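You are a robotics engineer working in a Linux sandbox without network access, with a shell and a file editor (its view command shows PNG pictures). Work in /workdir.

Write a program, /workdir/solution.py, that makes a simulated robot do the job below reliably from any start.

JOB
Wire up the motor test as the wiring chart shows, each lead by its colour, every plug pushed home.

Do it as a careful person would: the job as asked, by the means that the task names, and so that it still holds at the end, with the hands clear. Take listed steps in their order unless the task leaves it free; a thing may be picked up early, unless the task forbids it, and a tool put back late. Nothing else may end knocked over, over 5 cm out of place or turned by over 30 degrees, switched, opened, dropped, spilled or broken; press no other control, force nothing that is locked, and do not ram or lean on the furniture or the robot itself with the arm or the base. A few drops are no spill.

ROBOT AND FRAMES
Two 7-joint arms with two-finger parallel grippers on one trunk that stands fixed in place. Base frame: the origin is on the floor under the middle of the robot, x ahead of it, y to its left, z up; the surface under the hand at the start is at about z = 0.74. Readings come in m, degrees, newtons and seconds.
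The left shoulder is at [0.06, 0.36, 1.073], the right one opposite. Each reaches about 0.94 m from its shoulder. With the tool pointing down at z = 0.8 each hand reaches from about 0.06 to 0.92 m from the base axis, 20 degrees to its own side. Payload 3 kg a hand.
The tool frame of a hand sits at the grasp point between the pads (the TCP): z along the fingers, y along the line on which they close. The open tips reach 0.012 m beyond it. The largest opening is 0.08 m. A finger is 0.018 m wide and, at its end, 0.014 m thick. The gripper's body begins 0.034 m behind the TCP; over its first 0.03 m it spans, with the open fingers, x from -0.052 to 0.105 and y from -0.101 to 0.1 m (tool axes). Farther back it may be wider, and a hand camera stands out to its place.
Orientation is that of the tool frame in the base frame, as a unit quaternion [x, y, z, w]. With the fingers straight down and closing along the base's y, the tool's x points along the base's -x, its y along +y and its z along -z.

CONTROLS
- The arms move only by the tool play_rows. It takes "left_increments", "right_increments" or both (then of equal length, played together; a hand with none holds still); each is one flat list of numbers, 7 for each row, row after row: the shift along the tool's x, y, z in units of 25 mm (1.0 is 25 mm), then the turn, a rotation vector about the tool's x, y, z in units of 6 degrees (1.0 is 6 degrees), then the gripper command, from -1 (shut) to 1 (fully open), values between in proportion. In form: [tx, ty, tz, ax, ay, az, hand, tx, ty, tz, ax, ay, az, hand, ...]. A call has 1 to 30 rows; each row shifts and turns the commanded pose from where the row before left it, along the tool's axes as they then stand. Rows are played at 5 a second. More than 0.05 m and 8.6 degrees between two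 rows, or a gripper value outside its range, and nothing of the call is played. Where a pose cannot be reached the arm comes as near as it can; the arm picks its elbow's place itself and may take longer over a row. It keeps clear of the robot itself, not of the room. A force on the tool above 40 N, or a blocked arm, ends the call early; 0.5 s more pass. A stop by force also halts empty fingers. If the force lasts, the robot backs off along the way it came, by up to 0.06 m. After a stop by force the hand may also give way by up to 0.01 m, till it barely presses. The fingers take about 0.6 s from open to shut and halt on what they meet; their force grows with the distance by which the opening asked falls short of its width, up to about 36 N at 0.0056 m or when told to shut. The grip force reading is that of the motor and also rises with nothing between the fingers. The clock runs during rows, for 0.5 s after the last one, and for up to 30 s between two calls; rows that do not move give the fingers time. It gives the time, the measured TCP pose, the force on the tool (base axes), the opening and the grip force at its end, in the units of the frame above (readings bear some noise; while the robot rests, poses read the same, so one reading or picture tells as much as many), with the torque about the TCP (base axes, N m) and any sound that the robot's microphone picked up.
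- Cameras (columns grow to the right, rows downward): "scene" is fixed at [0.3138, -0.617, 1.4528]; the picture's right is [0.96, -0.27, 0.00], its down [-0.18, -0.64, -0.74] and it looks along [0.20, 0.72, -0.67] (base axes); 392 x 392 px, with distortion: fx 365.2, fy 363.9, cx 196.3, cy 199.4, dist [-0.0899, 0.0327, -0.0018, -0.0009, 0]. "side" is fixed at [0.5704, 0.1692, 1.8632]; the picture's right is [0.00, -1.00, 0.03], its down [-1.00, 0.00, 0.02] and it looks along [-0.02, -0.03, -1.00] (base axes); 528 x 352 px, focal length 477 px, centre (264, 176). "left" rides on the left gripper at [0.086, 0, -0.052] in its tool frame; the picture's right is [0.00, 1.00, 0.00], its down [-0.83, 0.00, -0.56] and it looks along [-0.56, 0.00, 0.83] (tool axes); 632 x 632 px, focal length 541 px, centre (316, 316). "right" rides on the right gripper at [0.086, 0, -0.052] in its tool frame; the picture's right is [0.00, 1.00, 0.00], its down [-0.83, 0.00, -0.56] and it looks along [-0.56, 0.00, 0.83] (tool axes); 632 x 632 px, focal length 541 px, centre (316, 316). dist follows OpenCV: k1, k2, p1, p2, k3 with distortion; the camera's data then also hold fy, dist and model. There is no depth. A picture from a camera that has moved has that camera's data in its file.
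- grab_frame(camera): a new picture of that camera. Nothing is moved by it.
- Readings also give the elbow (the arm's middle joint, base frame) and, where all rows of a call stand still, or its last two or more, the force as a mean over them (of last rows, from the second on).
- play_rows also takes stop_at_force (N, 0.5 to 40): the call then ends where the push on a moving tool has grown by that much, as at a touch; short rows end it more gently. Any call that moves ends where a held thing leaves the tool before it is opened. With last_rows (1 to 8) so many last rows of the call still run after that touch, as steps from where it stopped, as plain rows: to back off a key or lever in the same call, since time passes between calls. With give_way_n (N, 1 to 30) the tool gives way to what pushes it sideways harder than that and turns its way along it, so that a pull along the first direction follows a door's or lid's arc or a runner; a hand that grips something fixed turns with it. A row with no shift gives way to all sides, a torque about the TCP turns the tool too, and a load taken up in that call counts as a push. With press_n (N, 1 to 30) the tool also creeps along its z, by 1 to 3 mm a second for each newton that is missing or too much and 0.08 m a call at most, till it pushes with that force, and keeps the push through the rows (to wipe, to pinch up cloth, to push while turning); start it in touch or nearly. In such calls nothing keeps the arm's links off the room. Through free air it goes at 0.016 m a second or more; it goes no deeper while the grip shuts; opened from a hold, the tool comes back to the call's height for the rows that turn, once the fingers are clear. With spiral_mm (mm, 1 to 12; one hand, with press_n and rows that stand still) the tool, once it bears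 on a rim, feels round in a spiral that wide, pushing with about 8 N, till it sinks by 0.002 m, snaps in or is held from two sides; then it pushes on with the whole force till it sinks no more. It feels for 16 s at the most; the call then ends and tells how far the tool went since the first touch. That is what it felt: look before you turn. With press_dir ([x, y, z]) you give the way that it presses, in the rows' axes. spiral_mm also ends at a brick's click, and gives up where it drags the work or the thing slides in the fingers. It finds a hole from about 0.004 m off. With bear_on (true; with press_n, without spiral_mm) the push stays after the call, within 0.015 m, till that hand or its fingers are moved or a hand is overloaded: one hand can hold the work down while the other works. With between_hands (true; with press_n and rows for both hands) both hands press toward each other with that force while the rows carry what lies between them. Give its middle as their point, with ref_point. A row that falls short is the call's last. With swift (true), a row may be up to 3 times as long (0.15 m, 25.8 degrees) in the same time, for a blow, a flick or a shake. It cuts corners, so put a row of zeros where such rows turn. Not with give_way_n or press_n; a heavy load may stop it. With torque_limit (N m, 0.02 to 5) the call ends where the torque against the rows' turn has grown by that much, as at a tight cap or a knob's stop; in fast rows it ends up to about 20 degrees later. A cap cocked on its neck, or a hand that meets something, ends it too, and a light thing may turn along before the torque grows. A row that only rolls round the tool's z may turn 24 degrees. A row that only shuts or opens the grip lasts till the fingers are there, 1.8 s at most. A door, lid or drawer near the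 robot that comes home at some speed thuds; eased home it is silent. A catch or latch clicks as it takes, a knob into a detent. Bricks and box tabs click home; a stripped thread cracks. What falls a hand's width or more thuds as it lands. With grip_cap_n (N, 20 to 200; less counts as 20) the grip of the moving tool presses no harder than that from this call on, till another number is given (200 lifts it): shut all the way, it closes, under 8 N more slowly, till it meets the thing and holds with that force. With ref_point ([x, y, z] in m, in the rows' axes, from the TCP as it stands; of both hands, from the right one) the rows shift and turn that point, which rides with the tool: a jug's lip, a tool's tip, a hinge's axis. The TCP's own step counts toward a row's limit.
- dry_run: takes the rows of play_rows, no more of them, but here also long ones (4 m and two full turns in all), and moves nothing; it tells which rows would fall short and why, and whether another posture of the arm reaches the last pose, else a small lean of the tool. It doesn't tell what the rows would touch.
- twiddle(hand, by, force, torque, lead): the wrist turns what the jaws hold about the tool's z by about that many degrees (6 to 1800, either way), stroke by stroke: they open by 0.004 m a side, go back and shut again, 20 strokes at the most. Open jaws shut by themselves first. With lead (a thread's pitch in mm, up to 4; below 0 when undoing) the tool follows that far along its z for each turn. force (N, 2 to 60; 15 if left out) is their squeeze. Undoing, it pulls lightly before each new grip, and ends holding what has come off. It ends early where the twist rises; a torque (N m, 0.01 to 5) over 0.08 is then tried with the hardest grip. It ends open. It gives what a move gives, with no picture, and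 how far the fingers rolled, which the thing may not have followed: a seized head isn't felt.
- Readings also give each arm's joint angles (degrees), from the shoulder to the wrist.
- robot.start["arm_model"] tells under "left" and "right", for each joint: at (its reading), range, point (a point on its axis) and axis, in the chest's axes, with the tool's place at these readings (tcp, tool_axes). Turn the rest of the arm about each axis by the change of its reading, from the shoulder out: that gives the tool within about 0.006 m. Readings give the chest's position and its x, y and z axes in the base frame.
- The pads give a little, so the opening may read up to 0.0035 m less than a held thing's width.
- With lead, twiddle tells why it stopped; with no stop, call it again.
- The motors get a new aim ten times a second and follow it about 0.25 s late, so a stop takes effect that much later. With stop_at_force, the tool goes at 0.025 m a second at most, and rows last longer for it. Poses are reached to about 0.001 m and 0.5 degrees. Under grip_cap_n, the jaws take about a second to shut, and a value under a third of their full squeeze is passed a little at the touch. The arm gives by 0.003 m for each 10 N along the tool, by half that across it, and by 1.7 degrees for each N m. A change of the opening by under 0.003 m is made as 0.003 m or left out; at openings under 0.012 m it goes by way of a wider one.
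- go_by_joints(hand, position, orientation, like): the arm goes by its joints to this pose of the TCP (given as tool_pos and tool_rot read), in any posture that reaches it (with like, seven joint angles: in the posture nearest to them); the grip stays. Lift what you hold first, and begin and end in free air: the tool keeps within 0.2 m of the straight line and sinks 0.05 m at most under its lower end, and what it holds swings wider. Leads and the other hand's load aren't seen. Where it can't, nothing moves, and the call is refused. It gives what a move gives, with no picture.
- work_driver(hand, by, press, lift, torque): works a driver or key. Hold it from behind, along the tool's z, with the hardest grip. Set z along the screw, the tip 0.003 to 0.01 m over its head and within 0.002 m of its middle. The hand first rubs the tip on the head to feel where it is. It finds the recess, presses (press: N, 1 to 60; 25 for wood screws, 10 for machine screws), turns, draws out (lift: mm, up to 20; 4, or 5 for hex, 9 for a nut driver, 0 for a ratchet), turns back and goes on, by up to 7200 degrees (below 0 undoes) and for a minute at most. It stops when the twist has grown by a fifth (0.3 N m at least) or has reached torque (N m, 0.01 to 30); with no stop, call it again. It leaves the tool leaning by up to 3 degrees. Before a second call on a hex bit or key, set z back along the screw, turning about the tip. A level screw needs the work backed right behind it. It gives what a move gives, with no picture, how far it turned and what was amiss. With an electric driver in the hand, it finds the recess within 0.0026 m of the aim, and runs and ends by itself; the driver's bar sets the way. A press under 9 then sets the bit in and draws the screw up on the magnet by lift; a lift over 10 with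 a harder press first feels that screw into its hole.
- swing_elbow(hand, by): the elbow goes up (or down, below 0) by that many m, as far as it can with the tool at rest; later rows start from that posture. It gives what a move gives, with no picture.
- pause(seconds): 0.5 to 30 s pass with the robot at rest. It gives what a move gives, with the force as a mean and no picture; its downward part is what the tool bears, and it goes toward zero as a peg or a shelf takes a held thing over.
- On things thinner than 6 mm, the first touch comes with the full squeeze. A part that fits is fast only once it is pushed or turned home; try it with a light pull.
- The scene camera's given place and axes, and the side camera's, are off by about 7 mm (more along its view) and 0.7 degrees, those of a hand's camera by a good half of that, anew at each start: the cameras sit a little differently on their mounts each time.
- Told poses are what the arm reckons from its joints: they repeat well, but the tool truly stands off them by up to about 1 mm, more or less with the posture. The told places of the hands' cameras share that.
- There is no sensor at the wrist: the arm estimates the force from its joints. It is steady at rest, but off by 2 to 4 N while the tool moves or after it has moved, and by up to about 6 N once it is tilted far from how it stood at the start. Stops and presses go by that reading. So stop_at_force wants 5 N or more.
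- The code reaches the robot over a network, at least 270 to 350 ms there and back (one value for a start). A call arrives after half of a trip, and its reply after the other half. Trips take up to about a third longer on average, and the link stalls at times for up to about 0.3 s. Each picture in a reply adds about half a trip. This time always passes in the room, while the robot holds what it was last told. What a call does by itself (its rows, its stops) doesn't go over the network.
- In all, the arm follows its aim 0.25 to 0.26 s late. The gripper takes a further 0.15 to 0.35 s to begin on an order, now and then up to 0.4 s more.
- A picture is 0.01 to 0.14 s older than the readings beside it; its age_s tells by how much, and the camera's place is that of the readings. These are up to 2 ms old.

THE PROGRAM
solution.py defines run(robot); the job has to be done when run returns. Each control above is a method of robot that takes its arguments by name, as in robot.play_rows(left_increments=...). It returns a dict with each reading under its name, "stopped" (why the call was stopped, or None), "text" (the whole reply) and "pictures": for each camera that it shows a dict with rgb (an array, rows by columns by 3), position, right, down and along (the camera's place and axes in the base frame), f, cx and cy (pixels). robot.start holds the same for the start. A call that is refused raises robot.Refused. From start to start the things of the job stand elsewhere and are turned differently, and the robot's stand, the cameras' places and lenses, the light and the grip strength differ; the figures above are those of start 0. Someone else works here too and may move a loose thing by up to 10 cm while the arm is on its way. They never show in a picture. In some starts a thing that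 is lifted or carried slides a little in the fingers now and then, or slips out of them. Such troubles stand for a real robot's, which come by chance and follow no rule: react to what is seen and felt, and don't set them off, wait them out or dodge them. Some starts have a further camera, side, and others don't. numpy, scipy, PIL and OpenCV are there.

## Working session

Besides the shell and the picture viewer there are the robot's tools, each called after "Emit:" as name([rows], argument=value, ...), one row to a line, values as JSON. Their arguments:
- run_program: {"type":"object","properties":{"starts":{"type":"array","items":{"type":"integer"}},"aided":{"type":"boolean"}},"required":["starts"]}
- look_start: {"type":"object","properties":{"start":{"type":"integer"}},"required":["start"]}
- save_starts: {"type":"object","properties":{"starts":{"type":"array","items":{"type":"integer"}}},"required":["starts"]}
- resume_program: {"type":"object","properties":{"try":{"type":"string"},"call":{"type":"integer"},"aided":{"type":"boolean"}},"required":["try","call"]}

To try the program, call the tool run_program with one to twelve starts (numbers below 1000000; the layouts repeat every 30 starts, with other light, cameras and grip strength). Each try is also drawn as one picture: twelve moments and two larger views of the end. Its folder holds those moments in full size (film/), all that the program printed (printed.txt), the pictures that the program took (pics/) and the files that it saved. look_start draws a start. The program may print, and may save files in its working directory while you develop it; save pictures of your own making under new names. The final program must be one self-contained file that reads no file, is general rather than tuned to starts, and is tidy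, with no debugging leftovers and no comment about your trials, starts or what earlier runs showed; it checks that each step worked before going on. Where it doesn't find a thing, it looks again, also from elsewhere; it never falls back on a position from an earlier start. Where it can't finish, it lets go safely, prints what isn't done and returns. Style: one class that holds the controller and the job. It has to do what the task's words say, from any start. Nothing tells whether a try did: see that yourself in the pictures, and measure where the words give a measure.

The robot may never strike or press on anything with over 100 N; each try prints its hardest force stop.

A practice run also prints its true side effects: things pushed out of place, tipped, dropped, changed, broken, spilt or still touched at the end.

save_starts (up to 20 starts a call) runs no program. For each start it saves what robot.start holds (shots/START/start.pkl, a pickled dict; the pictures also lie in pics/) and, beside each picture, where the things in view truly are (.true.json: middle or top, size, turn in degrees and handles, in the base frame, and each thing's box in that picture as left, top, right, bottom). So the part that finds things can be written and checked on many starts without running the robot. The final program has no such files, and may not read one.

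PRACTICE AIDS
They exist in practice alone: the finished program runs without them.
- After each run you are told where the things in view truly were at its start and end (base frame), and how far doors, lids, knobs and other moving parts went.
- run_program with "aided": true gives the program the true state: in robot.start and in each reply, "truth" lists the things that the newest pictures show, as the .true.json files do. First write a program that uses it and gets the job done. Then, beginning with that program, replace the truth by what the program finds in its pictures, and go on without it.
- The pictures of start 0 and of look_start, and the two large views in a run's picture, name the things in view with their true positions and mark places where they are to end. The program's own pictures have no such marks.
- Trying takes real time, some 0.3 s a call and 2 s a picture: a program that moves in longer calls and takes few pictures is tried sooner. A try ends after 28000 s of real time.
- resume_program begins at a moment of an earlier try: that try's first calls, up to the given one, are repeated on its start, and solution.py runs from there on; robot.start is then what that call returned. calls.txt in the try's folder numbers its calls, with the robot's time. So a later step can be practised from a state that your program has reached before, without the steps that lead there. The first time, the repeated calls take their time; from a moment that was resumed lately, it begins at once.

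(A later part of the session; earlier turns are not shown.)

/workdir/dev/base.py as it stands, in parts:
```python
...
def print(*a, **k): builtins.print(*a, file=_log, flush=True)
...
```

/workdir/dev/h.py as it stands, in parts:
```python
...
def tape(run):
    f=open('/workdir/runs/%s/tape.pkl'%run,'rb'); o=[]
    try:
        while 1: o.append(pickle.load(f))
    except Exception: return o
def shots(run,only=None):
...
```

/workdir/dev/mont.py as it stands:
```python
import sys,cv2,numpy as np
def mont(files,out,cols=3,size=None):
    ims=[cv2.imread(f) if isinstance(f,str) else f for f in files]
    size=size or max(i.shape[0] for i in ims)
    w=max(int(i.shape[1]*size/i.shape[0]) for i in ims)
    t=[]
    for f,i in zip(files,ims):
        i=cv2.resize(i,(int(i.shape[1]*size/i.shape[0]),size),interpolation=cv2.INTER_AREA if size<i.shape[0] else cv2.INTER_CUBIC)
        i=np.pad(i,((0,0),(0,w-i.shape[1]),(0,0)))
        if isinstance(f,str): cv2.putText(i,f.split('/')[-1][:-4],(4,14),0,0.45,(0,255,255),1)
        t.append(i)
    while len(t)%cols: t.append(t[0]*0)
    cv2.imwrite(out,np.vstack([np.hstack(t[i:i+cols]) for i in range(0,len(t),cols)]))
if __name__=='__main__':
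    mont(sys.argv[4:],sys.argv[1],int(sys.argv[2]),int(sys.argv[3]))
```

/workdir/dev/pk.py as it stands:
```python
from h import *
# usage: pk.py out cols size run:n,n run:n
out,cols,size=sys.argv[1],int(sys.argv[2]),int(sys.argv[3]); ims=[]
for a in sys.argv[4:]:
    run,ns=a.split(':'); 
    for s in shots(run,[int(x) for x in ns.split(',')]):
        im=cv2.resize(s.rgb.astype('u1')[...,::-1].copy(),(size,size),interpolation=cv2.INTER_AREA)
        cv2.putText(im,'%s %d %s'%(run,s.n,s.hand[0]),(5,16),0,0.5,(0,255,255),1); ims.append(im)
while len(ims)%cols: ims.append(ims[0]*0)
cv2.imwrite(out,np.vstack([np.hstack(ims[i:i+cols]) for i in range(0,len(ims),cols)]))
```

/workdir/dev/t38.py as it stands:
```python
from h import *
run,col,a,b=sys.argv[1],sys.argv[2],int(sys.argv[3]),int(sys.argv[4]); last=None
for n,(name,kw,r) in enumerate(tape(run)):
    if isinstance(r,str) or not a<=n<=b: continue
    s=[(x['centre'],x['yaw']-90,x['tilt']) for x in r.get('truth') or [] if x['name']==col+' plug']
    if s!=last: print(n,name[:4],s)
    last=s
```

```bash
cd /workdir; cat src/z_dev.py; sed -n 1,200p src/c_vision.py
```

```text
import os, pickle, time, builtins  #D
np.set_printoptions(precision=4, suppress=True, linewidth=250)  #D
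_LOG = open("log.txt", "a") if "/runs/" in os.getcwd() else None  #D
_TAPE = [None]  #D
def note(*a):  #D
    t = _TAPE[0]  #D
    s = " ".join(str(x) for x in a).replace("array", "").replace("np.float64", "").replace("np.float32", "")  #D
    builtins.print(("%3d %4.0f " % (t.n, t.clock) if t else "") + s, file=_LOG, flush=True)  #D
class Tape:  #D
    def __init__(s, robot, replay=None, upto=0):  #D
        s.r, s.n, s.clock, s.upto, s.truth = robot, 0, 0, upto, None  #D
        s.Refused = robot.Refused if robot else KeyError  #D
        s.old = []  #D
        if replay:  #D
            f = open(replay + "/tape.pkl", "rb")  #D
            try:  #D
                while len(s.old) <= upto: s.old.append(pickle.load(f))  #D
            except EOFError: pass  #D
        s.out = open("tape.pkl", "wb") if robot else None  #D
        s.start = s.keep("start", {}, None if replay else robot.start)  #D
        _TAPE[0] = s  #D
    def keep(s, name, kw, reply):  #D
        if reply is None:  #D
            name0, kw, packed = s.old[s.n]  #D
            assert name0 == name, (s.n, name0, name)  #D
            reply = packed if isinstance(packed, str) else dict(packed, pictures={k: dict(p, rgb=cv2.imdecode(p["rgb"], 1)) for k, p in packed.get("pictures", {}).items()})  #D
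        else:  #D
            packed = reply if isinstance(reply, str) else dict(reply, pictures={k: dict(p, rgb=cv2.imencode(".png", p["rgb"])[1]) for k, p in (reply.get("pictures") or {}).items()})  #D
        if s.out: pickle.dump((name, kw, packed), s.out); s.out.flush()  #D
        if isinstance(reply, str): raise s.Refused(reply)  #D
        s.clock = reply.get("clock", s.clock) or s.clock; s.truth = reply.get("truth", s.truth)  #D
        return reply  #D
    def __getattr__(s, name):  #D
        def call(**kw):  #D
            s.n += 1  #D
            if s.n <= s.upto and s.n < len(s.old): return s.keep(name, kw, None)  #D
            if s.r is None: raise SystemExit("end of tape")  #D
            try: reply = getattr(s.r, name)(**kw)  #D
            except s.Refused as e: reply = str(e)  #D
            return s.keep(name, kw, reply)  #D
        return call  #D
def true_plugs(colour):  #D
    t = _TAPE[0]  #D
    return [(x["centre"], x["yaw"] - 90, x["tilt"]) for x in (t and t.truth or []) if x["name"] == colour + " plug"]  #D
DEV_SETBACKS = 8  #D
    # ------------------------------------------------------------------ seeing

    def snapshot(self, hand):
        picture = self.robot.grab_frame(camera=hand)["pictures"][hand]
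        return Thing(hand=hand, rgb=picture["rgb"], focal=picture["f"],
                     centre=np.array([picture["cx"], picture["cy"]]) - 0.5,
                     place=np.array(picture["position"], float),
                     axes=np.array([picture[key] for key in ("right", "down", "along")], float).T,
                     tool=self.place(hand), tool_axes=self.axes(hand), width=self.width(hand))

    def calibrate(self, shots):
        """Finds a hand camera's colour cast, and from the pads' edges its true place on the hand."""
        shot = shots[0]
        grey = blur(np.mean([np.log(s.rgb.mean(2) + 20) for s in shots], 0), 1.3)
        across, down = cv2.Sobel(grey, cv2.CV_32F, 1, 0) / 8, cv2.Sobel(grey, cv2.CV_32F, 0, 1) / 8
        half, edges = np.mean([s.width for s in shots]) / 2, []
        for side in (-1, 1):
            for start, end, slope in (((0.009, 0.0092, -0.0055), (0.009, 0.0092, 0.0065), side * across),
                                      ((0.007, 0.00815, -0.0065), (-0.007, 0.00815, -0.0065), side * across),
                                      ((0.009, 0.002, 0.0084), (0.009, 0.008, 0.0084), -0.5 * down)):
                points = (np.linspace(start, end, 10) + [0, half, 0]) * [1, side, 1]
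                edges.append(((points @ shot.tool_axes.T + shot.tool - shot.place) @ shot.axes, slope))

        def match(shifts, roll=0.0):
            total = 0
            for points, slope in edges:
                local = (points - shifts[:, None]) @ turned(roll)
                found = sample(slope, local[..., :2] / local[..., 2:] * shot.focal + shot.centre)
                total = total + np.sqrt(np.maximum(found.mean(1), 1e-4))
            return total / len(edges)

        layers = [lattice(np.arange(-0.012, 0.012, 0.0003), np.arange(-0.013, 0.013, 0.0004), depth).reshape(-1, 3)
                  for depth in np.arange(-0.018, 0.018, 0.0007)]
        first = np.append(np.concatenate(layers)[np.argmax([match(layer) for layer in layers])] * 1000, 0)
        best = minimize(lambda x: -match(x[None, :3] / 1000, x[3])[0], first, method="Nelder-Mead",
                        options=dict(initial_simplex=np.vstack([first, first + 0.3 * np.eye(4)]),
                                     xatol=0.01, fatol=1e-6))
        table = np.median(np.concatenate([s.rgb[20:300:4, ::4].reshape(-1, 3) for s in shots]), 0)
        gain = WOOD_RGB / table
        gain /= gain.mean()
        note("calibrate", shot.hand, best.x.round(2), round(-best.fun, 2), gain.round(2), table)  #D
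        return Thing(shift=best.x[:3] / 1000, roll=best.x[3], gain=gain.astype("f4"),
                     level=float(table @ gain + 18), quality=-best.fun)

    def balanced(self, view):
        return view.rgb * self.cameras[view.hand].gain + 6

    def develop(self, shot):
        """Adds the true camera pose, chroma and brightness, and a mask of the own fingers."""
        camera = self.cameras[shot.hand]
        view = Thing(**vars(shot))
        view.place, view.axes = shot.place + shot.axes @ camera.shift, shot.axes @ turned(camera.roll)
        soft = blur(self.balanced(view), 0.7)
        total = soft.sum(2)
        chroma = -np.diff(soft, axis=2) / total[..., None]
        wooden = np.linalg.norm(chroma - WOOD, axis=2) < 0.035
        level = np.median(total[wooden]) if wooden.mean() > 0.15 else 0.8 * camera.level
        view.tones = np.dstack([chroma, np.log(total / level)]).astype("f4")
        view.free = np.ones(total.shape, "f4")
        for side in (-1, 1):
            corners = np.array([(x, side * (shot.width / 2 + y), z) for x in (-0.0095, 0.0095) for y, z in (
                (-0.0005, 0.011), (0.013, 0.011), (-0.0005, -0.008), (0.018, -0.008), (0.012, -0.034),
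                (0.036, -0.034))]) @ shot.tool_axes.T + shot.tool
            cv2.fillConvexPoly(view.free, cv2.convexHull(pixels(view, corners).astype("i4")), 0.0)
        view.shares, view.plugs = {}, {}
        return view

    def look(self, hand):
        return self.develop(self.snapshot(hand))

    @staticmethod
    def share(view, colour):
        """How much each pixel looks like a lead of this colour, from 0 to 1."""
        if colour not in view.shares:
            way = np.array(LEADS[colour]) - WOOD
            length = np.linalg.norm(way)
            offset = view.tones[..., :2] - WOOD
            along, beside = offset @ way / length ** 2, offset @ [-way[1], way[0]] / length
            if colour == "black":
                dark = -view.tones[..., 2]
                share = (np.clip(2 * dark + 1.6 * np.minimum(along, 1) - 1.2, 0, 1) * np.clip(along / 0.3, 0, 1)
                         * np.clip(4 * dark - 0.4, 0, 1) * np.clip(4.4 - 2 * along, 0, 1))
            else:
                share = np.clip((along - 0.3) / 0.4, 0, 1)
            share *= np.exp(-0.5 * (beside / 0.07) ** 2)
            view.shares[colour] = np.round(255 * share).astype("u1")
        return view.shares[colour] / np.float32(255)

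    @staticmethod
    def find_ring(view, guess, reach=0.006):
        """The middle of the socket ring near the guess, and how clear it is."""
        circle = np.array([heading(angle) for angle in range(0, 360, 12)])
        rings = np.array([0.0012, 0.0027, 0.0044, 0.0082, 0.0108])[:, None, None] * circle
        tones = view.tones * np.float32([1, 1, 0.15])
        centre = np.array(guess, float)
        if sample(view.free, pixels(view, centre)) < 0.99:
            return centre, 0.0
        for radius, pitch in ((reach, 0.0005), (0.0006, 0.0001)):
            steps = np.arange(-radius, radius + 1e-9, pitch)
            centres = (lattice(steps, steps) + centre).reshape(-1, 3)
            where = pixels(view, centres[:, None, None] + rings)
            seen = sample(tones, where)
            valid = sample(view.free, where[:, 4]) > 0.99

            def typical(values):
                return np.sort(values * valid, 1)[:, 5:24].mean(1)

            step = seen[:, 3] - seen[:, 4]
            outline = typical(np.einsum("nkc,nc->nk", step, unit(np.median(step, 1))))
            hole, rim, face = seen[:, 0, :, 2], seen[:, 1, :, 2], seen[:, 2, :, 2]
            core = np.maximum(typical(rim - np.maximum(hole, face)), 0.5 * typical(face - hole))
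            score = outline + np.maximum(core, 0)
            centre = centres[score.argmax()]
        return centre, float(score.max())

    def cable_over(self, view, hole, colours):
        """The way from a hole to the cable that crosses its socket, if one does."""
        circle = np.array([heading(angle) for angle in range(0, 360, 5)])
        chords = []
        for colour in colours:
            share = sample(self.share(view, colour), pixels(view, hole + np.multiply.outer((0.012, 0.0135), circle)))
            ridge = share.mean(0) - np.maximum(np.roll(share, 5, 1), np.roll(share, -5, 1)).mean(0)
            first = ridge.argmax()
            second = np.where(circle @ circle[first] < 0.5, ridge, 0).argmax()
            offset = 0.0127 * np.linalg.norm(circle[first] + circle[second]) / 2
            if ridge[second] > 0.15: note("   ridge", colour, ridge[first].round(2), ridge[second].round(2), offset.round(4))  #D
            if ridge[second] > 0.35 and offset < 0.009:
                way = unit(np.cross(circle[first] - circle[second], UP))
                chords.append((offset, way if way @ circle[first] > 0 else -way))
                note("cable", colour, "offset %.1f" % (offset * 1000), ridge[first].round(2), ridge[second].round(2))  #D
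        return min(chords, key=lambda chord: chord[0])[1] if chords else None

    def socket(self, name):
        box, label = name.split()
        return self.on_box(self.boxes[box], *BOXES[box]["sockets"][label][:2])

    @staticmethod
    def on_box(box, x, y):
        return box.place + turned(box.yaw) @ [x, y, 0]

    def match_box(self, name, views):
        """Matches a painted plan of the box to the views, then sets it by its socket rings."""
        model, pitch = BOXES[name], 0.002
        x0, x1, y0, y1 = model["body"]
        rim = 0.02 if name == "stand" else -0.004
        plan = lattice(np.arange(x0 - rim, x1 + rim + pitch, pitch), np.arange(y0 - rim, y1 + rim + pitch, pitch))
        weights = np.float32([1, 1, 0.02 if name == "stand" else 0.08])
        tone = {key: np.float32([a, b, np.log(c)]) * weights for key, (a, b, c) in PAINTS.items()}
        painted = np.where(within(plan, (x0 - 0.004, x1, y0, y1))[..., None], tone[model["paint"]], tone["wood"])
        for paint, area in model["marks"]:
            painted[within(plan, area)] = tone[paint]
        for x, y, paint in model["sockets"].values():
            painted[np.linalg.norm(plan - [x, y, 0], axis=2) < 0.0095] = tone[paint]
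        painted = blur(painted, 0.8)

        steps, middle = np.arange(-0.44, 0.44, pitch), np.array([0.63, 0.05, model["top"]])
        mosaic, cover = 0, 1e-6
        for view in views:
            where = pixels(view, lattice(steps, steps) + middle)
            glare = sample(blur(view.tones[..., 2], 5), where)
            weight = 1e4 * (sample(view.free, where) * np.exp(
                -((where - view.centre) ** 2).sum(2) / 250 ** 2 - 6 * glare))[..., None]
            tones = view.tones * weights
            for colour in set(self.laid) - {"black", "red", model["paint"]}:
                dyed = (blur(self.share(view, colour), 1.5) > 0.15).astype("u1")
                tones[cv2.morphologyEx(dyed, cv2.MORPH_TOPHAT, np.ones((23, 23))) > 0] = tone[model["paint"]]
            mosaic, cover = mosaic + weight * sample(blur(tones, 1.5), where), cover + weight
        mosaic, guesses = (mosaic / cover).astype("f4"), []
        known = self.boxes.get(name)
        for yaw in np.arange(-180, 180, 4) + known.yaw if known else range(-36, 37, 3):
            image = sample(mosaic, ((lattice(steps, steps) @ turned(yaw).T)[..., 1::-1] - steps[0]) / pitch)
            score = cv2.matchTemplate(image, painted, cv2.TM_CCOEFF_NORMED)
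            mean = cv2.boxFilter(image[..., :2], -1, plan.shape[1::-1], anchor=(0, 0))
            score -= 3 * np.linalg.norm(mean - painted[..., :2].mean((0, 1)), axis=2)[:len(score), :score.shape[1]]
            for i, j in peaks(score, 3, 15):
                place = middle + turned(yaw) @ ([steps[i], steps[j], 0] - plan[0, 0])
                moved = span(place, known.place) + abs(yaw - known.yaw) / 1000 if known else 0
                if within(place, WORKTOP):
                    guesses.append(Thing(name=name, place=place, yaw=yaw, score=score[i, j] - 0.5 * moved))
        rivals = []
        for guess in sorted(guesses, key=lambda g: -g.score):
            if len(rivals) < 3 and all(span(guess.place, rival.place) > 0.03 for rival in rivals):
                rivals.append(guess)
        for rival in rivals:
            self.set_by_rings(rival, views)
            rival.score += 0.4 * np.mean(self.signs(rival, views))
        note("box", name, [(r.place[:2].round(3), round(r.yaw), round(r.score, 2)) for r in rivals])  #D
        return [rival for rival in rivals if rival.score > 0.5]

    def signs(self, box, views):
        """How clearly the views show the plug, or else the ring, of each socket of a box, from 0 to 1."""
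        signs = []
        for label, (x, y, _) in BOXES[box.name]["sockets"].items():
            place, colour = self.on_box(box, x, y), self.home.get(f"{box.name} {label}")
            signs.append(max(self.stands_at(view, place, colour) / 0.9 if colour else self.find_ring(view, place)[1] / 0.2
                             for view in views))
        return np.minimum(signs, 1)

    def find_boxes(self, views):
        """Takes the best set of matches in which no two boxes share a place."""
```

```bash
cd /workdir/dev; python3 t38.py 038_start13 red 440 563 | cut -c1-200 | tail -30; python3 - <<'E'
from h import *
t=tape('038_start13')
print([ (x['name'],x['centre'],x.get('yaw'),x.get('tilt')) for x in t[-1][2]['truth']][:40])
E
python3 pk.py ../v/a.png 2 632 038_start13:506,508,539,552,553,556
```

```text
440 play [([0.729, 0.082, 0.821], 5.0, 0), ([0.748, -0.006, 0.807], -176.0, 0)]
441 play [([0.729, 0.082, 0.821], 5.0, 0), ([0.748, -0.006, 0.801], -176.0, 0)]
542 play [([0.729, 0.082, 0.821], 5.0, 0), ([0.748, -0.006, 0.801], -176.0, 1)]
[('red lead', [0.705, 0.088, 0.833], None, None), ('red plug', [0.729, 0.082, 0.821], 95.0, 0), ('red plug', [0.748, -0.006, 0.801], -86.0, 1), ('yellow lead', [0.719, -0.131, 0.828], None, None), ('yellow plug', [0.733, -0.18, 0.801], 86.0, 0), ('yellow plug', [0.756, -0.053, 0.804], -172.0, 2), ('blue lead', [0.68, -0.148, 0.834], None, None), ('blue plug', [0.737, -0.124, 0.801], -90.0, 0), ('blue plug', [0.629, -0.046, 0.783], 171.0, 0), ('black lead', [0.617, 0.145, 0.829], None, None), ('black plug', [0.725, 0.152, 0.821], 169.0, 0), ('black plug', [0.633, 0.144, 0.783], 91.0, 0), ('green lead', [0.498, -0.133, 0.789], None, None), ('green plug', [0.566, -0.193, 0.801], -60.0, 0), ('green plug', [0.569, -0.044, 0.783], 110.0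, 0), ('purple lead', [0.539, 0.01, 0.791], None, None)]
```

View /workdir/v/a.png

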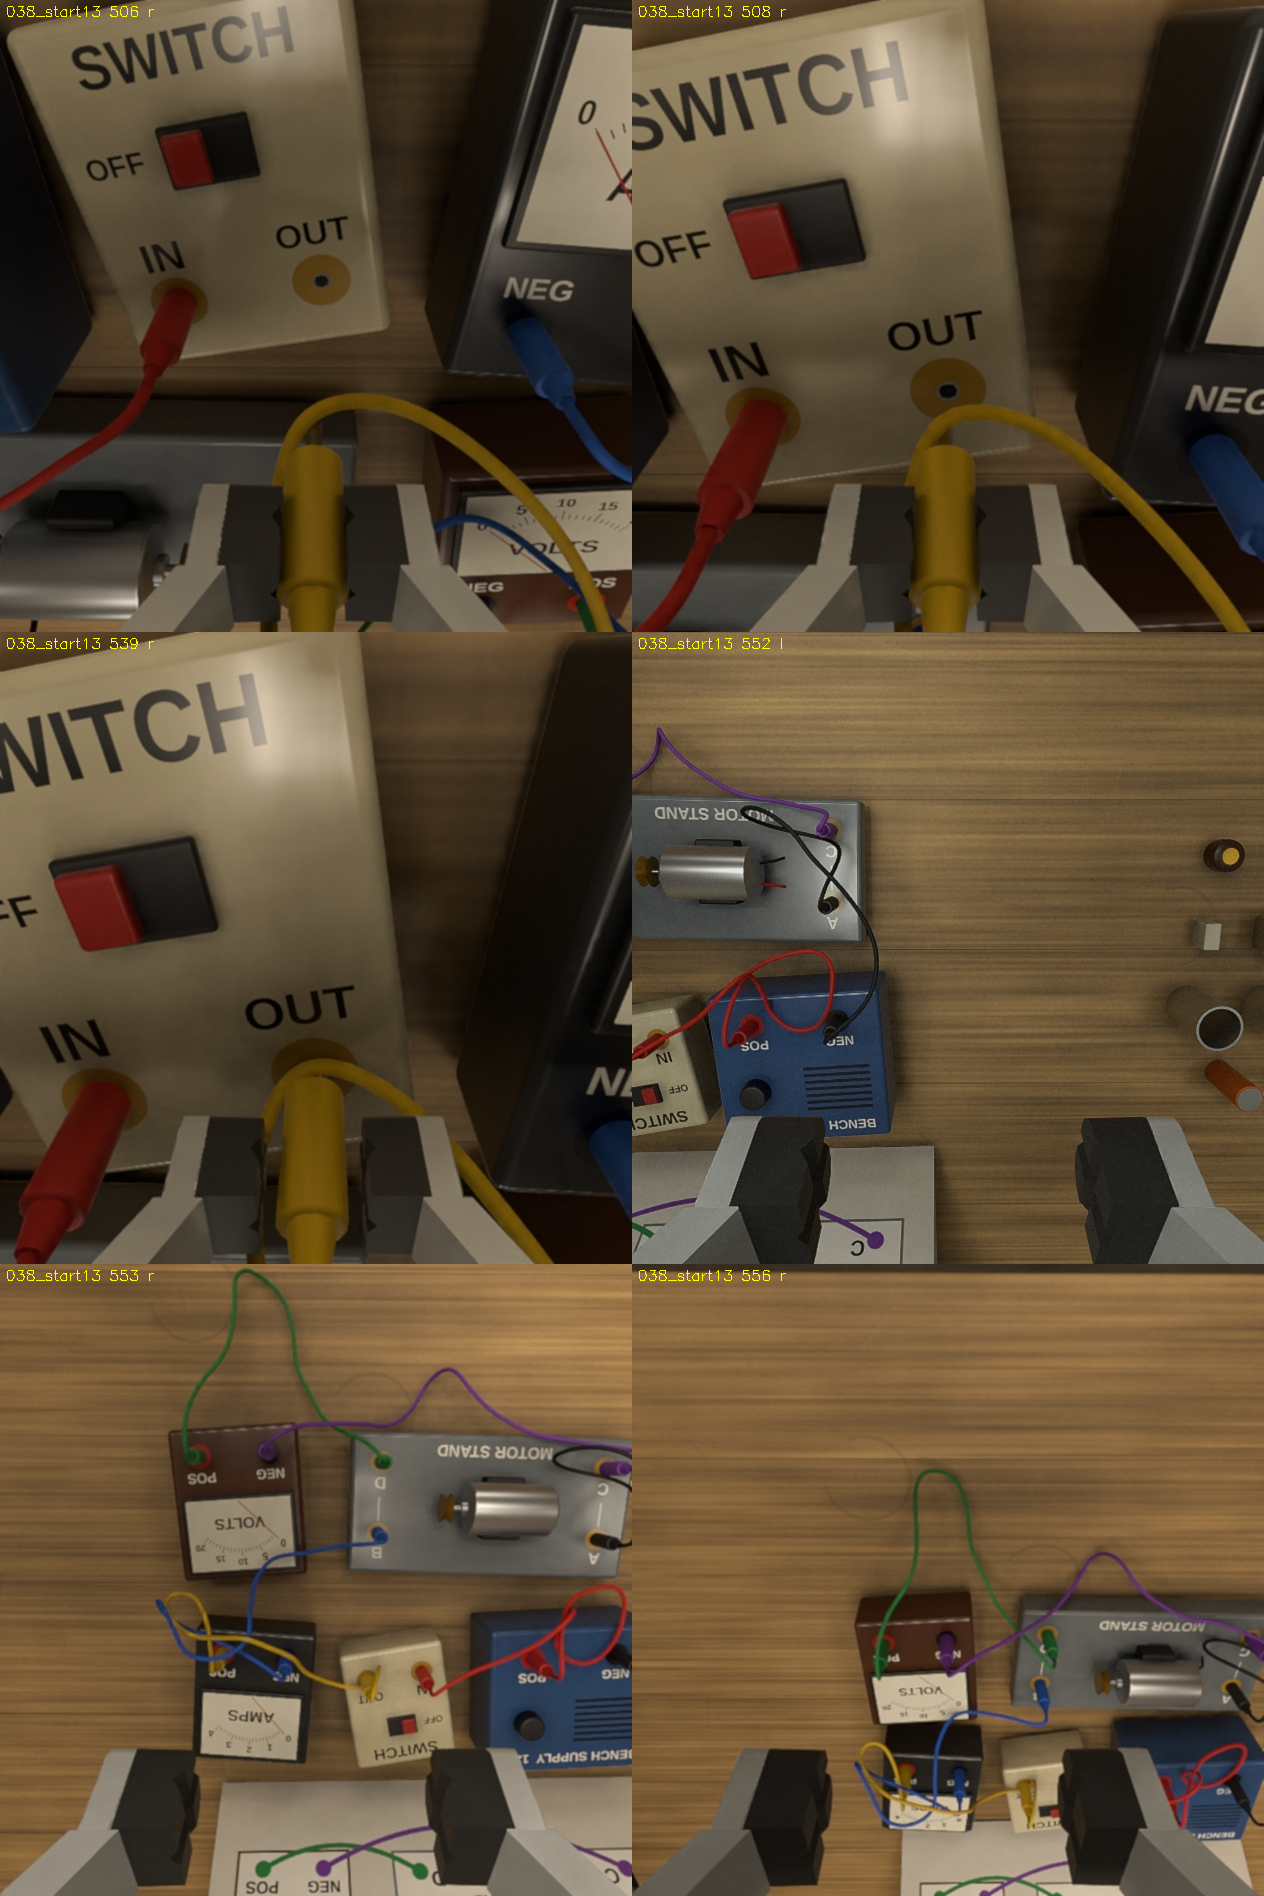

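```bash
cd /workdir; awk '$1>=312 && $1<=330' runs/038_start0/log.txt | cut -c1-230; echo; awk '$1>=14 && $1<=36' runs/038_start1/log.txt | cut -c1-230;  awk '$1>=92 && $1<=122' runs/038_start1/log.txt | cut -c1-230
```

```text
312  715    move right [0.5258 0.0027 1.0501] [ 90.   0. -76.] err [ 0.1 -0.2  0.6] F [-1.1  1.1  0.9] w 0.0262 q [  20    6    4  130   97   63 -134]
313  720    move left [0.5249 0.0934 1.0179] [45.  0.  0.] err [ 0.5  0.7 -0.1] F [-1.7  0.2 -0.2] w 0.0112 q [ 12   1  18 125   0  53  75]
313  720    move right [ 0.42 -0.48  1.1 ] [90.  0.  0.] err [0.9 0.7 0.9] F [-1.2 -0.3  1.7] w 0.0262 q [ -14  -31   -4  145   -3   66 -106]
313  720 insert stand B left yaw -105.0
314  724    swing left [0.5925 0.0618 0.9687] [-105.    0.    0.] [ 28  17   1 112  -1  52 -75] None
315  726    move left [0.5925 0.0618 0.8717] [-105.    0.    0.] err [-0.1 -0.3  1.1] F [-0.7  0.7  0. ] w 0.0112 q [ 28  26   1 114  -1  40 -75]
316  726 held score 4.26 sides 0.58 face 1.00 front [-0.  -0.7 21.9] slant -0.4 TRUE [[0.3, -0.5, 11.8, 62.0, 1]]
316  726 ring [ 2.1 -0.9  0. ] 0.27
316  726    ridge black 0.6 0.37 0.0107
317  728    move left [0.5942 0.0606 0.8215] [-105.    0.    0.] err [ 0.1  0.6 -0.3] F [-1.2 -0.1  0.8] w 0.0112 q [ 28  32   2 113  -2  35 -74]
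318  728 held score 3.47 sides 0.62 face 1.00 front [-0.2 -0.2 21.3] slant -0.9 TRUE [[-0.1, 0.7, 11.2, 62.0, 1]]
318  728 ring [-0.2  0.3  0. ] 0.29
319  731    move left [0.5934 0.061  0.81  ] [-105.    0.    1.] err [-0.4 -0.2 -0.2] F [-0.3  0.1 -0.2] w 0.0112 q [ 28  33   1 113  -3  34 -74]
320  732 peck (0, 0) start [-0.4 -0.3  2.8] end [ 0.4 -0.3 -3.4] depth 3.4 F [-2.7  1.3  5.2]
321  734 peck (0, 0) start [-0.4 -0.3  2.8] end [ 0.5 -0.2 -6.3] depth 6.3 F [-1.7  2.   4.5]
322  736 STOP stopped in row 8 (left hand): the force on the tool passed its limit at 40 N (the readings are from after the stop); the commanded pose is now the measured one
322  736 press 26 True [0.594  0.0621 0.7599] F [-3.   0.2  2.1] w 0.0112
323  738 rise 0.00  None
323  738 home stand B True [-0.1  0.4 13.5] tip_error 1.0
324  740    fingers left 0.024 0.0243 0.0
325  742    move left [0.5935 0.0613 0.99  ] [-105.    0.    1.] err [ 0.5 -0.1 -2.2] F [-1.6 -0.4  0.1] w 0.0243 q [ 26  16   4 111  -2  54 -74]
325  742 ===== blue ['ammeter NEG']
326  745    swing left [0.42 0.48 1.1 ] [-90.   0.   0.] [ -17  -31   -2  145    0   66 -108] None
327  750    swing right [0.3382 0.     1.0511] [ 0.  0. 15.] [ 66  -9 -17 130   9  69  45] None
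328  751    move right [0.3382 0.     1.0511] [ 0.  0. 15.] err [-0.5  0.2  0.7] F [-2.4  1.1 -0.8] w 0.0442 q [ 66  -9 -17 130  10  69  45]
330  757    swing right [ 0.42 -0.48  1.1 ] [90.  0.  0.] [ -17  -31   -2  145   -1   66 -108] None

 14   34    move left [0.6096 0.0844 1.1944] [-12.   0. -12.] err [-0.1  1.1 -0.7] F [-0.2  1.   0.2] w 0.0439 q [ 18   2  10 101  -4  66  17]
 15   34 dots [('bla', 1.0), ('bla', 1.0), ('red', 1.0), ('red', 1.0), ('yel', 1.0), ('yel', 1.0), ('blu', 1.0), ('blu', 1.0), ('gre', 1.0), ('gre', 0.99), ('pur', 1.0), ('pur', 0.99)]
 15   34 chart 0.008289408376038192 ['bla', 'red', 'red', 'yel', 'blu', 'yel'] [('bla', (0.063)), ('pur', (0.105)), ('blu', (0.065)), ('gre', (0.106)), ('pur', (0.111)), ('gre', (0.111))]
 15   34 {'black': ['supply NEG', 'stand A'], 'red': ['supply POS', 'switch IN'], 'yellow': ['switch OUT', 'ammeter POS'], 'blue': ['ammeter NEG', 'stand B'], 'green': ['stand D', 'voltmeter POS'], 'purple': ['stand C', 'voltmeter
 15   34 seated {}
 15   34 ===== green ['stand D', 'voltmeter POS']
 16   45    move left [0.5869 0.2844 0.8552] [-26.   0.   0.] err [1.8 1.3 0.9] F [ 1.   0.2 -0.1] w 0.02 q [  7  18   1 131  -1  31 -18]
 17   45 grasp green left [0.5893 0.2844 0.755 ] [-26.   0.   0.]  [0.5893 0.2844 0.755 ] cost 8.6 score 0.89 [0.5893 0.2844 0.7458] 154 TRUE [([0.585, 0.286, 0.746], -206.0, 90), ([0.567, 0.25, 0.746], -206.0, 90)]
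 18   47    move left [0.5893 0.2844 0.79  ] [-26.   0.   0.] err [ 0.6 -0.6 -0.2] F [-0.6  0.7  0.9] w 0.02 q [  9  27   0 129   0  23 -18]
 19   49    move left [0.5893 0.2844 0.755 ] [-26.   0.   0.] err [ 0.1 -0.3 -0.1] F [1.3 0.7 2. ] w 0.02 q [  8  32   0 128   0  20 -18]
 20   51    fingers left 0 0.0104 32.6
 21   52    move left [0.5893 0.2844 0.805 ] [-26.   0.   0.] err [-0.   0.3 -0.1] F [ 1.4  0.3 -1.9] w 0.0104 q [  8  25   0 130   0  26 -18]
 21   52 outward {'stand', 'supply'} 9 [0.7046 0.2965 0.811 ] 0.85
 22   55    move left [0.7046 0.2965 0.85  ] [-26.   0.   0.] err [-0.1 -0.6  0.9] F [-1.3  0.9  0.9] w 0.0104 q [  6  34   0 105   0  41 -20]
 23   60    move right [0.5637 0.1239 0.849 ] [ 87.   0. -25.] err [-3.9  1.5 -0.2] F [ 0.  -1.2  0.1] w 0.0699 q [ 20  40  24 106  11  21 -60]
 24   62    move right [0.5637 0.1239 0.804 ] [ 87.   0. -25.] err [ 0.2 -0.7  0.1] F [-0.7 -0.9  1.6] w 0.0699 q [ 21  46  24 104  10  17 -61]
 25   64    fingers right 0 0.0419 33.1
 26   66    move right [0.5637 0.1239 0.826 ] [ 87.   0. -25.] err [-0.6 -0.3 -0.8] F [ -0.4  -4.1 -16.6] w 0.0419 q [ 20  43  24 105  10  19 -60]
 27   68    move left [0.7045 0.2956 0.97  ] [-26.   0.   0.] err [ 0.1 -0.5 -0.7] F [ 1.1 -0.1 -4.9] w 0.0104 q [  6  23   0 103   0  54 -20]
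 28   71    swing left [0.7046 0.2951 0.9693] [35.  0.  0.] [ 11  23  -6 102   3  55  39] None
 29   73 HEARD thud
 29   73 STOP stopped in row 7 (left hand): the held thing left the tool; the commanded pose is now the measured one
 29   73    move left [0.6451 0.3015 1.32  ] [20.  0.  0.] err [  58.1   -6.8 -127.2] F [ 1.3  2.5 -0.4] w 0.0 q [10 16 -5 79  1 85 26]
 30   75    move right [0.5637 0.1239 0.802 ] [ 87.   0. -25.] err [0.7 1.  8.5] F [-1.6  0.3  0.5] w 0.0419 q [ 21  45  23 104   9  17 -59]
 31   78    fingers right 0.07 0.0697 0.1
 32   80    move right [0.5631 0.1247 0.97  ] [ 87.  -1. -25.] err [ 1.6 -1.7 -9.8] F [-0.9 -0.9  0.8] w 0.0697 q [ 17  28  27 106  11  31 -56]
 33   82    swing right [ 0.42 -0.48  1.1 ] [90.  0.  0.] [ -17  -31   -2  145   -1   66 -108] None
 33   82 SETBACK the green plug slipped out of the fingers 
 34   86    swing right [ 0.42 -0.48  1.1 ] [0. 0. 0.] [-19 -31   1 145   0  66 -18] None
 35   89    move left [0.42 0.48 1.1 ] [0. 0. 0.] err [ 1.2  0.3 -0.3] F [1.2 1.1 0.5] w 0.0239 q [ -1 -32 -16 145  -9  67 -11]
 36   92    move left [0.5746 0.47   1.1541] [ 0.  0. 22.] err [-1.  -0.7  0.4] F [1.9 1.  0.3] w 0.0439 q [  3   8 -14  93  -2 100 -12]
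 36   92    move right [ 0.5746 -0.36    1.1541] [ 0.  0. 22.] err [-1.2 -0.7  0.1] F [ 0.8 -0.2 -0.2] w 0.0437 q [-12   6  12  96  -1 100   0]
 92  230    move left [0.4675 0.1161 0.8552] [-49.   0.   0.] err [ 0.1 -0.2  0.2] F [-0.1  0.3  0.1] w 0.02 q [ 33  11  -2 142   0  27 -18]
 93  230 grasp green left [0.4686 0.1154 0.7551] [-49.   0.   0.]  [0.4686 0.1154 0.7551] cost 11.4 score 0.91 [0.4712 0.1124 0.7459] -49 TRUE [([0.472, 0.112, 0.746], -230.0, 90), ([0.629, 0.204, 0.746], 9.0, 90)]
 94  232    move left [0.4686 0.1154 0.7901] [-49.   0.   0.] err [-0.5  0.4 -0.5] F [-0.4  0.2  0.9] w 0.02 q [ 34  21  -2 141   4  18 -21]
 95  234    move left [0.4686 0.1154 0.7551] [-49.   0.   0.] err [ 0.7 -0.6 -0.3] F [-0.8  0.   1.2] w 0.02 q [ 34  27  -2 139   4  14 -21]
 96  235    fingers left 0 0.0107 33.1
 97  237    move left [0.4686 0.1154 0.8051] [-49.   0.   0.] err [-0.2 -0.4 -0.1] F [ 0.  -0.7 -1.5] w 0.0107 q [ 34  19  -3 141   2  20 -20]
 97  237 outward {'stand'} 9 [0.5716 0.2747 0.773 ] 0.85
 98  241    move left [0.5716 0.2747 0.85  ] [-49.   0.   0.] err [-0.5  1.   0.2] F [ 1.3 -0.6 -0.1] w 0.0107 q [ 18  17  -8 134   4  29 -42]
 99  245    move right [0.5637 0.1239 0.849 ] [ 87.   0. -25.] err [ 0.3 -0.5 -0.9] F [ 0.3  0.  -0.5] w 0.0697 q [ 20  40  24 106  11  20 -60]
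100  248    move right [0.5637 0.1239 0.804 ] [ 87.   0. -25.] err [0.2 0.7 0. ] F [ 0.  -0.2  0.3] w 0.0697 q [ 21  46  23 104  10  17 -61]
101  250    fingers right 0 0.0523 33.6
102  252    fingers right 0.07 0.0702 0.1
103  254    move right [0.5636 0.1243 0.97  ] [ 87.  -0. -25.] err [ 0.6 -0.1  1. ] F [-0.1 -0.2  0.5] w 0.0702 q [ 18  27  26 105  11  33 -56]
104  257    swing right [0.5639 0.1279 0.97  ] [ 87.   0. -25.] [ 35  26   8 104  25  35 -64] None
105  258    move right [0.5639 0.1279 0.851 ] [ 87.   0. -25.] err [0.6 0.2 0.8] F [-0.9 -0.1  0.3] w 0.0702 q [ 33  38  11 104  28  24 -71]
106  261    move right [0.5639 0.1279 0.806 ] [ 87.   0. -25.] err [-0.4 -0.4 -0.5] F [0.8 0.4 3.3] w 0.0702 q [ 32  44  13 102  29  20 -73]
107  263    fingers right 0 0.052 33.0
108  264    fingers right 0.07 0.0699 0.0
109  266    move right [0.5635 0.1209 0.852 ] [ 87.   0. -25.] err [-0.1 -0.9 -0.5] F [-2.   0.1 -0.1] w 0.0699 q [ 31  37  12 106  28  23 -71]
110  268    move right [0.5635 0.1209 0.807 ] [ 87.   0. -25.] err [0.1 0.6 0.8] F [0.4 0.1 2.7] w 0.0699 q [ 32  43  13 103  30  19 -74]
111  270    fingers right 0 0.052 33.1
112  272    fingers right 0.07 0.0699 0.1
113  274    move left [0.571  0.2753 0.97  ] [-49.   0.   0.] err [0.3 0.  0. ] F [ 0.9 -0.8 -2.6] w 0.0107 q [ 18   3  -8 131   1  46 -40]
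114  277    swing left [0.5713 0.2753 0.97  ] [35.  0.  0.] [ 19   3 -10 132   0  46  44] None
115  279 STOP stopped in row 7 (left hand): the force on the tool passed its limit at 40 N (the readings are from after the stop); the commanded pose is now the measured one
115  279    move left [0.5217 0.2835 1.32  ] [20.  0.  0.] err [  48.8   -8.  -169.4] F [ 1.4 -0.1  0.2] w 0.0107 q [ 19  -8  -9 116  -1  72  34]
116  281    fingers right 0.07 0.0699 0.0
117  285    move right [ 0.42 -0.48  1.1 ] [90.  0.  0.] err [-0.1  0.6  0.4] F [0.4 1.2 1.3] w 0.0699 q [  3 -33 -19 145 -11  68 -99]
117  285 SETBACK an arm did not get where it was sent 
117  285 spot [0.36  0.16  0.746] cost 0.0 room 0.125 apart 0.105 anchor 0.240 cramped 0.000
118  290    swing left [0.36 0.16 0.97] [-151.    0.    0.] [  60  -27  -28  160  -18   46 -104] None
119  291    move left [0.36  0.16  0.795] [-151.    0.    0.] err [ 0.4 -0.3  0.3] F [-0.1  1.   0.6] w 0.0107 q [  60   11  -20  161   24   10 -135]
120  294 STOP stopped in row 8 (left hand): the force on the tool changed by as much as was asked; the commanded pose now lies on the row's line, as far along as the tool got
120  294    move left [0.36  0.16  0.757] [-151.    0.    0.] err [-0.9  0.2  2.3] F [0.9 0.8 1.8] w 0.0107 q [  48   19   -6  158   34    4 -143]
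121  296    fingers left 0.026 0.0255 0.0
122  297    move left [0.3595 0.161  0.87  ] [-152.   -0.    0.] err [-0.1  0.3  0.1] F [-0.7  0.5 -1.3] w 0.0255 q [  64   -8  -34  163  -11   24 -110]
```

```bash
cd /workdir/dev; python3 t38.py 038_start1 green 15 160 | cut -c1-200 | head -70; grep -n "grasp green" ../runs/038_start1/log.txt | cut -c1-260; python3 - <<'E'
from h import *
print([(s.n,s.hand[0]) for s in shots('038_start1',range(0,165))])
E
```

```text
15 grab [([0.585, 0.286, 0.746], -206.0, 90), ([0.567, 0.25, 0.746], -206.0, 90)]
20 play [([0.585, 0.287, 0.746], -206.0, 90), ([0.567, 0.25, 0.746], -206.0, 90)]
21 play [([0.585, 0.287, 0.796], -206.0, 90), ([0.567, 0.25, 0.746], -207.0, 90)]
22 play [([0.7, 0.298, 0.842], -206.0, 90), ([0.563, 0.252, 0.746], -214.0, 90)]
26 play [([0.7, 0.298, 0.841], -206.0, 90), ([0.563, 0.252, 0.746], -214.0, 90)]
27 play [([0.7, 0.297, 0.96], -206.0, 91), ([0.553, 0.253, 0.746], -227.0, 90)]
28 go_b [([0.701, 0.292, 0.96], -145.0, 92), ([0.553, 0.252, 0.746], -225.0, 90)]
29 play [([0.47, 0.406, 0.746], -265.0, 90), ([0.613, 0.152, 0.747], 42.0, 92)]
30 play [([0.47, 0.406, 0.746], -265.0, 90), ([0.614, 0.152, 0.746], 40.0, 89)]
31 play [([0.47, 0.406, 0.746], -265.0, 90), ([0.614, 0.152, 0.746], 41.0, 90)]
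56 play [([0.47, 0.406, 0.746], -262.0, 90), ([0.614, 0.152, 0.746], 41.0, 90)]
57 play [([0.471, 0.405, 0.795], -263.0, 90), ([0.614, 0.152, 0.746], 41.0, 90)]
58 play [([0.703, 0.3, 0.841], 89.0, 90), ([0.614, 0.152, 0.746], 41.0, 90)]
59 play [([0.703, 0.301, 0.841], 90.0, 90), ([0.614, 0.152, 0.746], 41.0, 90)]
61 play [([0.703, 0.3, 0.841], 90.0, 90), ([0.615, 0.151, 0.746], 41.0, 89)]
63 play [([0.703, 0.301, 0.841], -270.0, 90), ([0.615, 0.151, 0.746], 41.0, 90)]
67 play [([0.703, 0.301, 0.841], -270.0, 90), ([0.615, 0.151, 0.746], 41.0, 89)]
68 play [([0.703, 0.3, 0.841], -269.0, 90), ([0.62, 0.146, 0.746], -127.0, 90)]
69 play [([0.704, 0.301, 0.961], -264.0, 90), ([0.626, 0.142, 0.746], -123.0, 90)]
70 go_b [([0.701, 0.294, 0.961], -152.0, 90), ([0.63, 0.14, 0.746], -119.0, 90)]
71 play [([0.462, 0.106, 0.751], 75.0, 110), ([0.631, 0.203, 0.751], 4.0, 109)]
72 play [([0.47, 0.112, 0.751], 69.0, 109), ([0.629, 0.204, 0.746], 9.0, 90)]
73 play [([0.472, 0.112, 0.746], -230.0, 90), ([0.629, 0.204, 0.746], 9.0, 90)]
96 play [([0.472, 0.112, 0.746], -235.0, 91), ([0.629, 0.204, 0.746], 9.0, 90)]
97 play [([0.471, 0.112, 0.796], -235.0, 91), ([0.629, 0.204, 0.746], 8.0, 90)]
98 play [([0.574, 0.273, 0.841], -233.0, 91), ([0.629, 0.204, 0.746], 8.0, 90)]
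99 play [([0.574, 0.272, 0.842], -233.0, 91), ([0.629, 0.204, 0.746], 8.0, 90)]
100 play [([0.573, 0.272, 0.842], -233.0, 91), ([0.629, 0.204, 0.746], 8.0, 90)]
101 play [([0.573, 0.272, 0.842], -233.0, 91), ([0.63, 0.204, 0.746], 8.0, 90)]
104 go_b [([0.574, 0.272, 0.842], -233.0, 91), ([0.63, 0.204, 0.746], 8.0, 90)]
105 play [([0.573, 0.272, 0.842], -233.0, 91), ([0.63, 0.204, 0.746], 8.0, 90)]
109 play [([0.574, 0.272, 0.841], -233.0, 91), ([0.63, 0.204, 0.746], 8.0, 90)]
110 play [([0.574, 0.272, 0.842], -233.0, 91), ([0.63, 0.204, 0.746], 8.0, 90)]
111 play [([0.573, 0.272, 0.842], -233.0, 91), ([0.63, 0.204, 0.746], 8.0, 90)]
113 play [([0.574, 0.272, 0.961], -234.0, 91), ([0.629, 0.204, 0.746], 8.0, 90)]
114 go_b [([0.574, 0.278, 0.961], -151.0, 91), ([0.629, 0.204, 0.746], 8.0, 90)]
115 play [([0.576, 0.278, 1.136], -232.0, 128), ([0.629, 0.204, 0.746], 8.0, 90)]
117 play [([0.576, 0.278, 1.136], -232.0, 128), ([0.629, 0.204, 0.746], 7.0, 90)]
118 go_b [([0.354, 0.157, 0.956], -45.0, 128), ([0.628, 0.204, 0.746], 7.0, 90)]
119 play [([0.355, 0.157, 0.781], -46.0, 128), ([0.628, 0.204, 0.746], 7.0, 90)]
120 play [([0.354, 0.158, 0.747], 14.0, 93), ([0.628, 0.204, 0.746], 7.0, 90)]
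121 play [([0.356, 0.157, 0.746], 46.0, 90), ([0.628, 0.204, 0.746], 7.0, 90)]
145 play [([0.355, 0.158, 0.746], 45.0, 91), ([0.628, 0.204, 0.746], 7.0, 90)]
146 play [([0.356, 0.157, 0.796], 46.0, 90), ([0.628, 0.204, 0.746], 7.0, 90)]
147 play [([0.355, 0.157, 0.962], 46.0, 91), ([0.628, 0.205, 0.746], 7.0, 90)]
148 go_b [([0.354, 0.156, 0.962], 34.0, 91), ([0.628, 0.205, 0.746], 7.0, 90)]
149 play [([0.316, 0.188, 1.31], 4.0, 104), ([0.459, 0.209, 0.868], -224.0, 24)]
150 play [([0.351, 0.238, 1.211], 4.0, 104), ([0.374, 0.256, 0.762], -220.0, 29)]
151 play [([0.484, 0.11, 1.023], 48.0, 138), ([0.388, 0.258, 0.746], -123.0, 90)]
152 grab [([0.483, 0.109, 1.023], 48.0, 138), ([0.388, 0.258, 0.746], -123.0, 90)]
154 go_b [([0.399, 0.462, 0.961], -105.0, 104), ([0.392, 0.257, 0.747], -89.0, 93)]
155 play [([0.4, 0.463, 0.793], -105.0, 103), ([0.392, 0.257, 0.747], -89.0, 94)]
156 play [([0.4, 0.463, 0.756], -105.0, 104), ([0.392, 0.257, 0.747], -89.0, 93)]
157 play [([0.398, 0.453, 0.746], -100.0, 90), ([0.392, 0.257, 0.747], -89.0, 93)]
24: 17   45 grasp green left [0.5893 0.2844 0.755 ] [-26.   0.   0.]  [0.5893 0.2844 0.755 ] cost 8.6 score 0.89 [0.5893 0.2844 0.7458] 154 TRUE [([0.585, 0.286, 0.746], -206.0, 90), ([0.567, 0.25, 0.746], -206.0, 90)]
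63: 53  133 grasp green left [0.4717 0.4008 0.7551] [-80.   0.   0.]  [0.4717 0.4008 0.7551] cost 8.9 score 0.79 [0.4717 0.4008 0.7459] 100 TRUE [([0.47, 0.406, 0.746], -265.0, 90), ([0.614, 0.152, 0.746], 41.0, 90)]
106: 93  230 grasp green left [0.4686 0.1154 0.7551] [-49.   0.   0.]  [0.4686 0.1154 0.7551] cost 11.4 score 0.91 [0.4712 0.1124 0.7459] -49 TRUE [([0.472, 0.112, 0.746], -230.0, 90), ([0.629, 0.204, 0.746], 9.0, 90)]
159:142  345 grasp green left [0.3586 0.1595 0.755 ] [46.  0.  0.]  [0.3586 0.1595 0.755 ] cost 1.9 score 0.76 [0.3586 0.1595 0.7458] -134 TRUE [([0.356, 0.157, 0.746], 46.0, 90), ([0.628, 0.204, 0.746], 7.0, 90)]
186:165  394 grasp green left [0.3982 0.4471 0.7551] [-100.    0.    0.]  [0.3982 0.4471 0.7551] cost 1.6 score 0.82 [0.3982 0.4471 0.7459] 80 TRUE [([0.398, 0.453, 0.746], -100.0, 90), ([0.392, 0.257, 0.747], -89.0, 93)]
247:220  518 grasp green left [0.4218 0.1717 0.755 ] [-32.   0.   0.]  [0.4218 0.1717 0.755 ] cost 1.4 score 0.89 [0.4218 0.1717 0.7458] 148 TRUE [([0.522, 0.011, 0.783], -129.0, 0), ([0.418, 0.174, 0.746], -213.0, 90)]
[(2, 'l'), (3, 'r'), (5, 'l'), (6, 'r'), (8, 'l'), (9, 'r'), (11, 'l'), (12, 'r'), (15, 'l'), (17, 'l'), (37, 'l'), (38, 'r'), (40, 'l'), (41, 'r'), (43, 'l'), (44, 'r'), (48, 'l'), (49, 'r'), (53, 'l'), (78, 'l'), (79, 'r'), (81, 'l'), (82, 'r'), (84, 'l'), (85, 'r'), (89, 'l'), (90, 'r'), (93, 'l'), (127, 'l'), (128, 'r'), (130, 'l'), (131, 'r'), (133, 'l'), (134, 'r'), (138, 'l'), (139, 'r'), (142, 'l'), (152, 'l'), (162, 'l')]
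```

```bash
cd /workdir/dev; python3 pk.py ../v/a.png 3 480 038_start1:5,17,40,81,130,152
```

```text
(no output)
```

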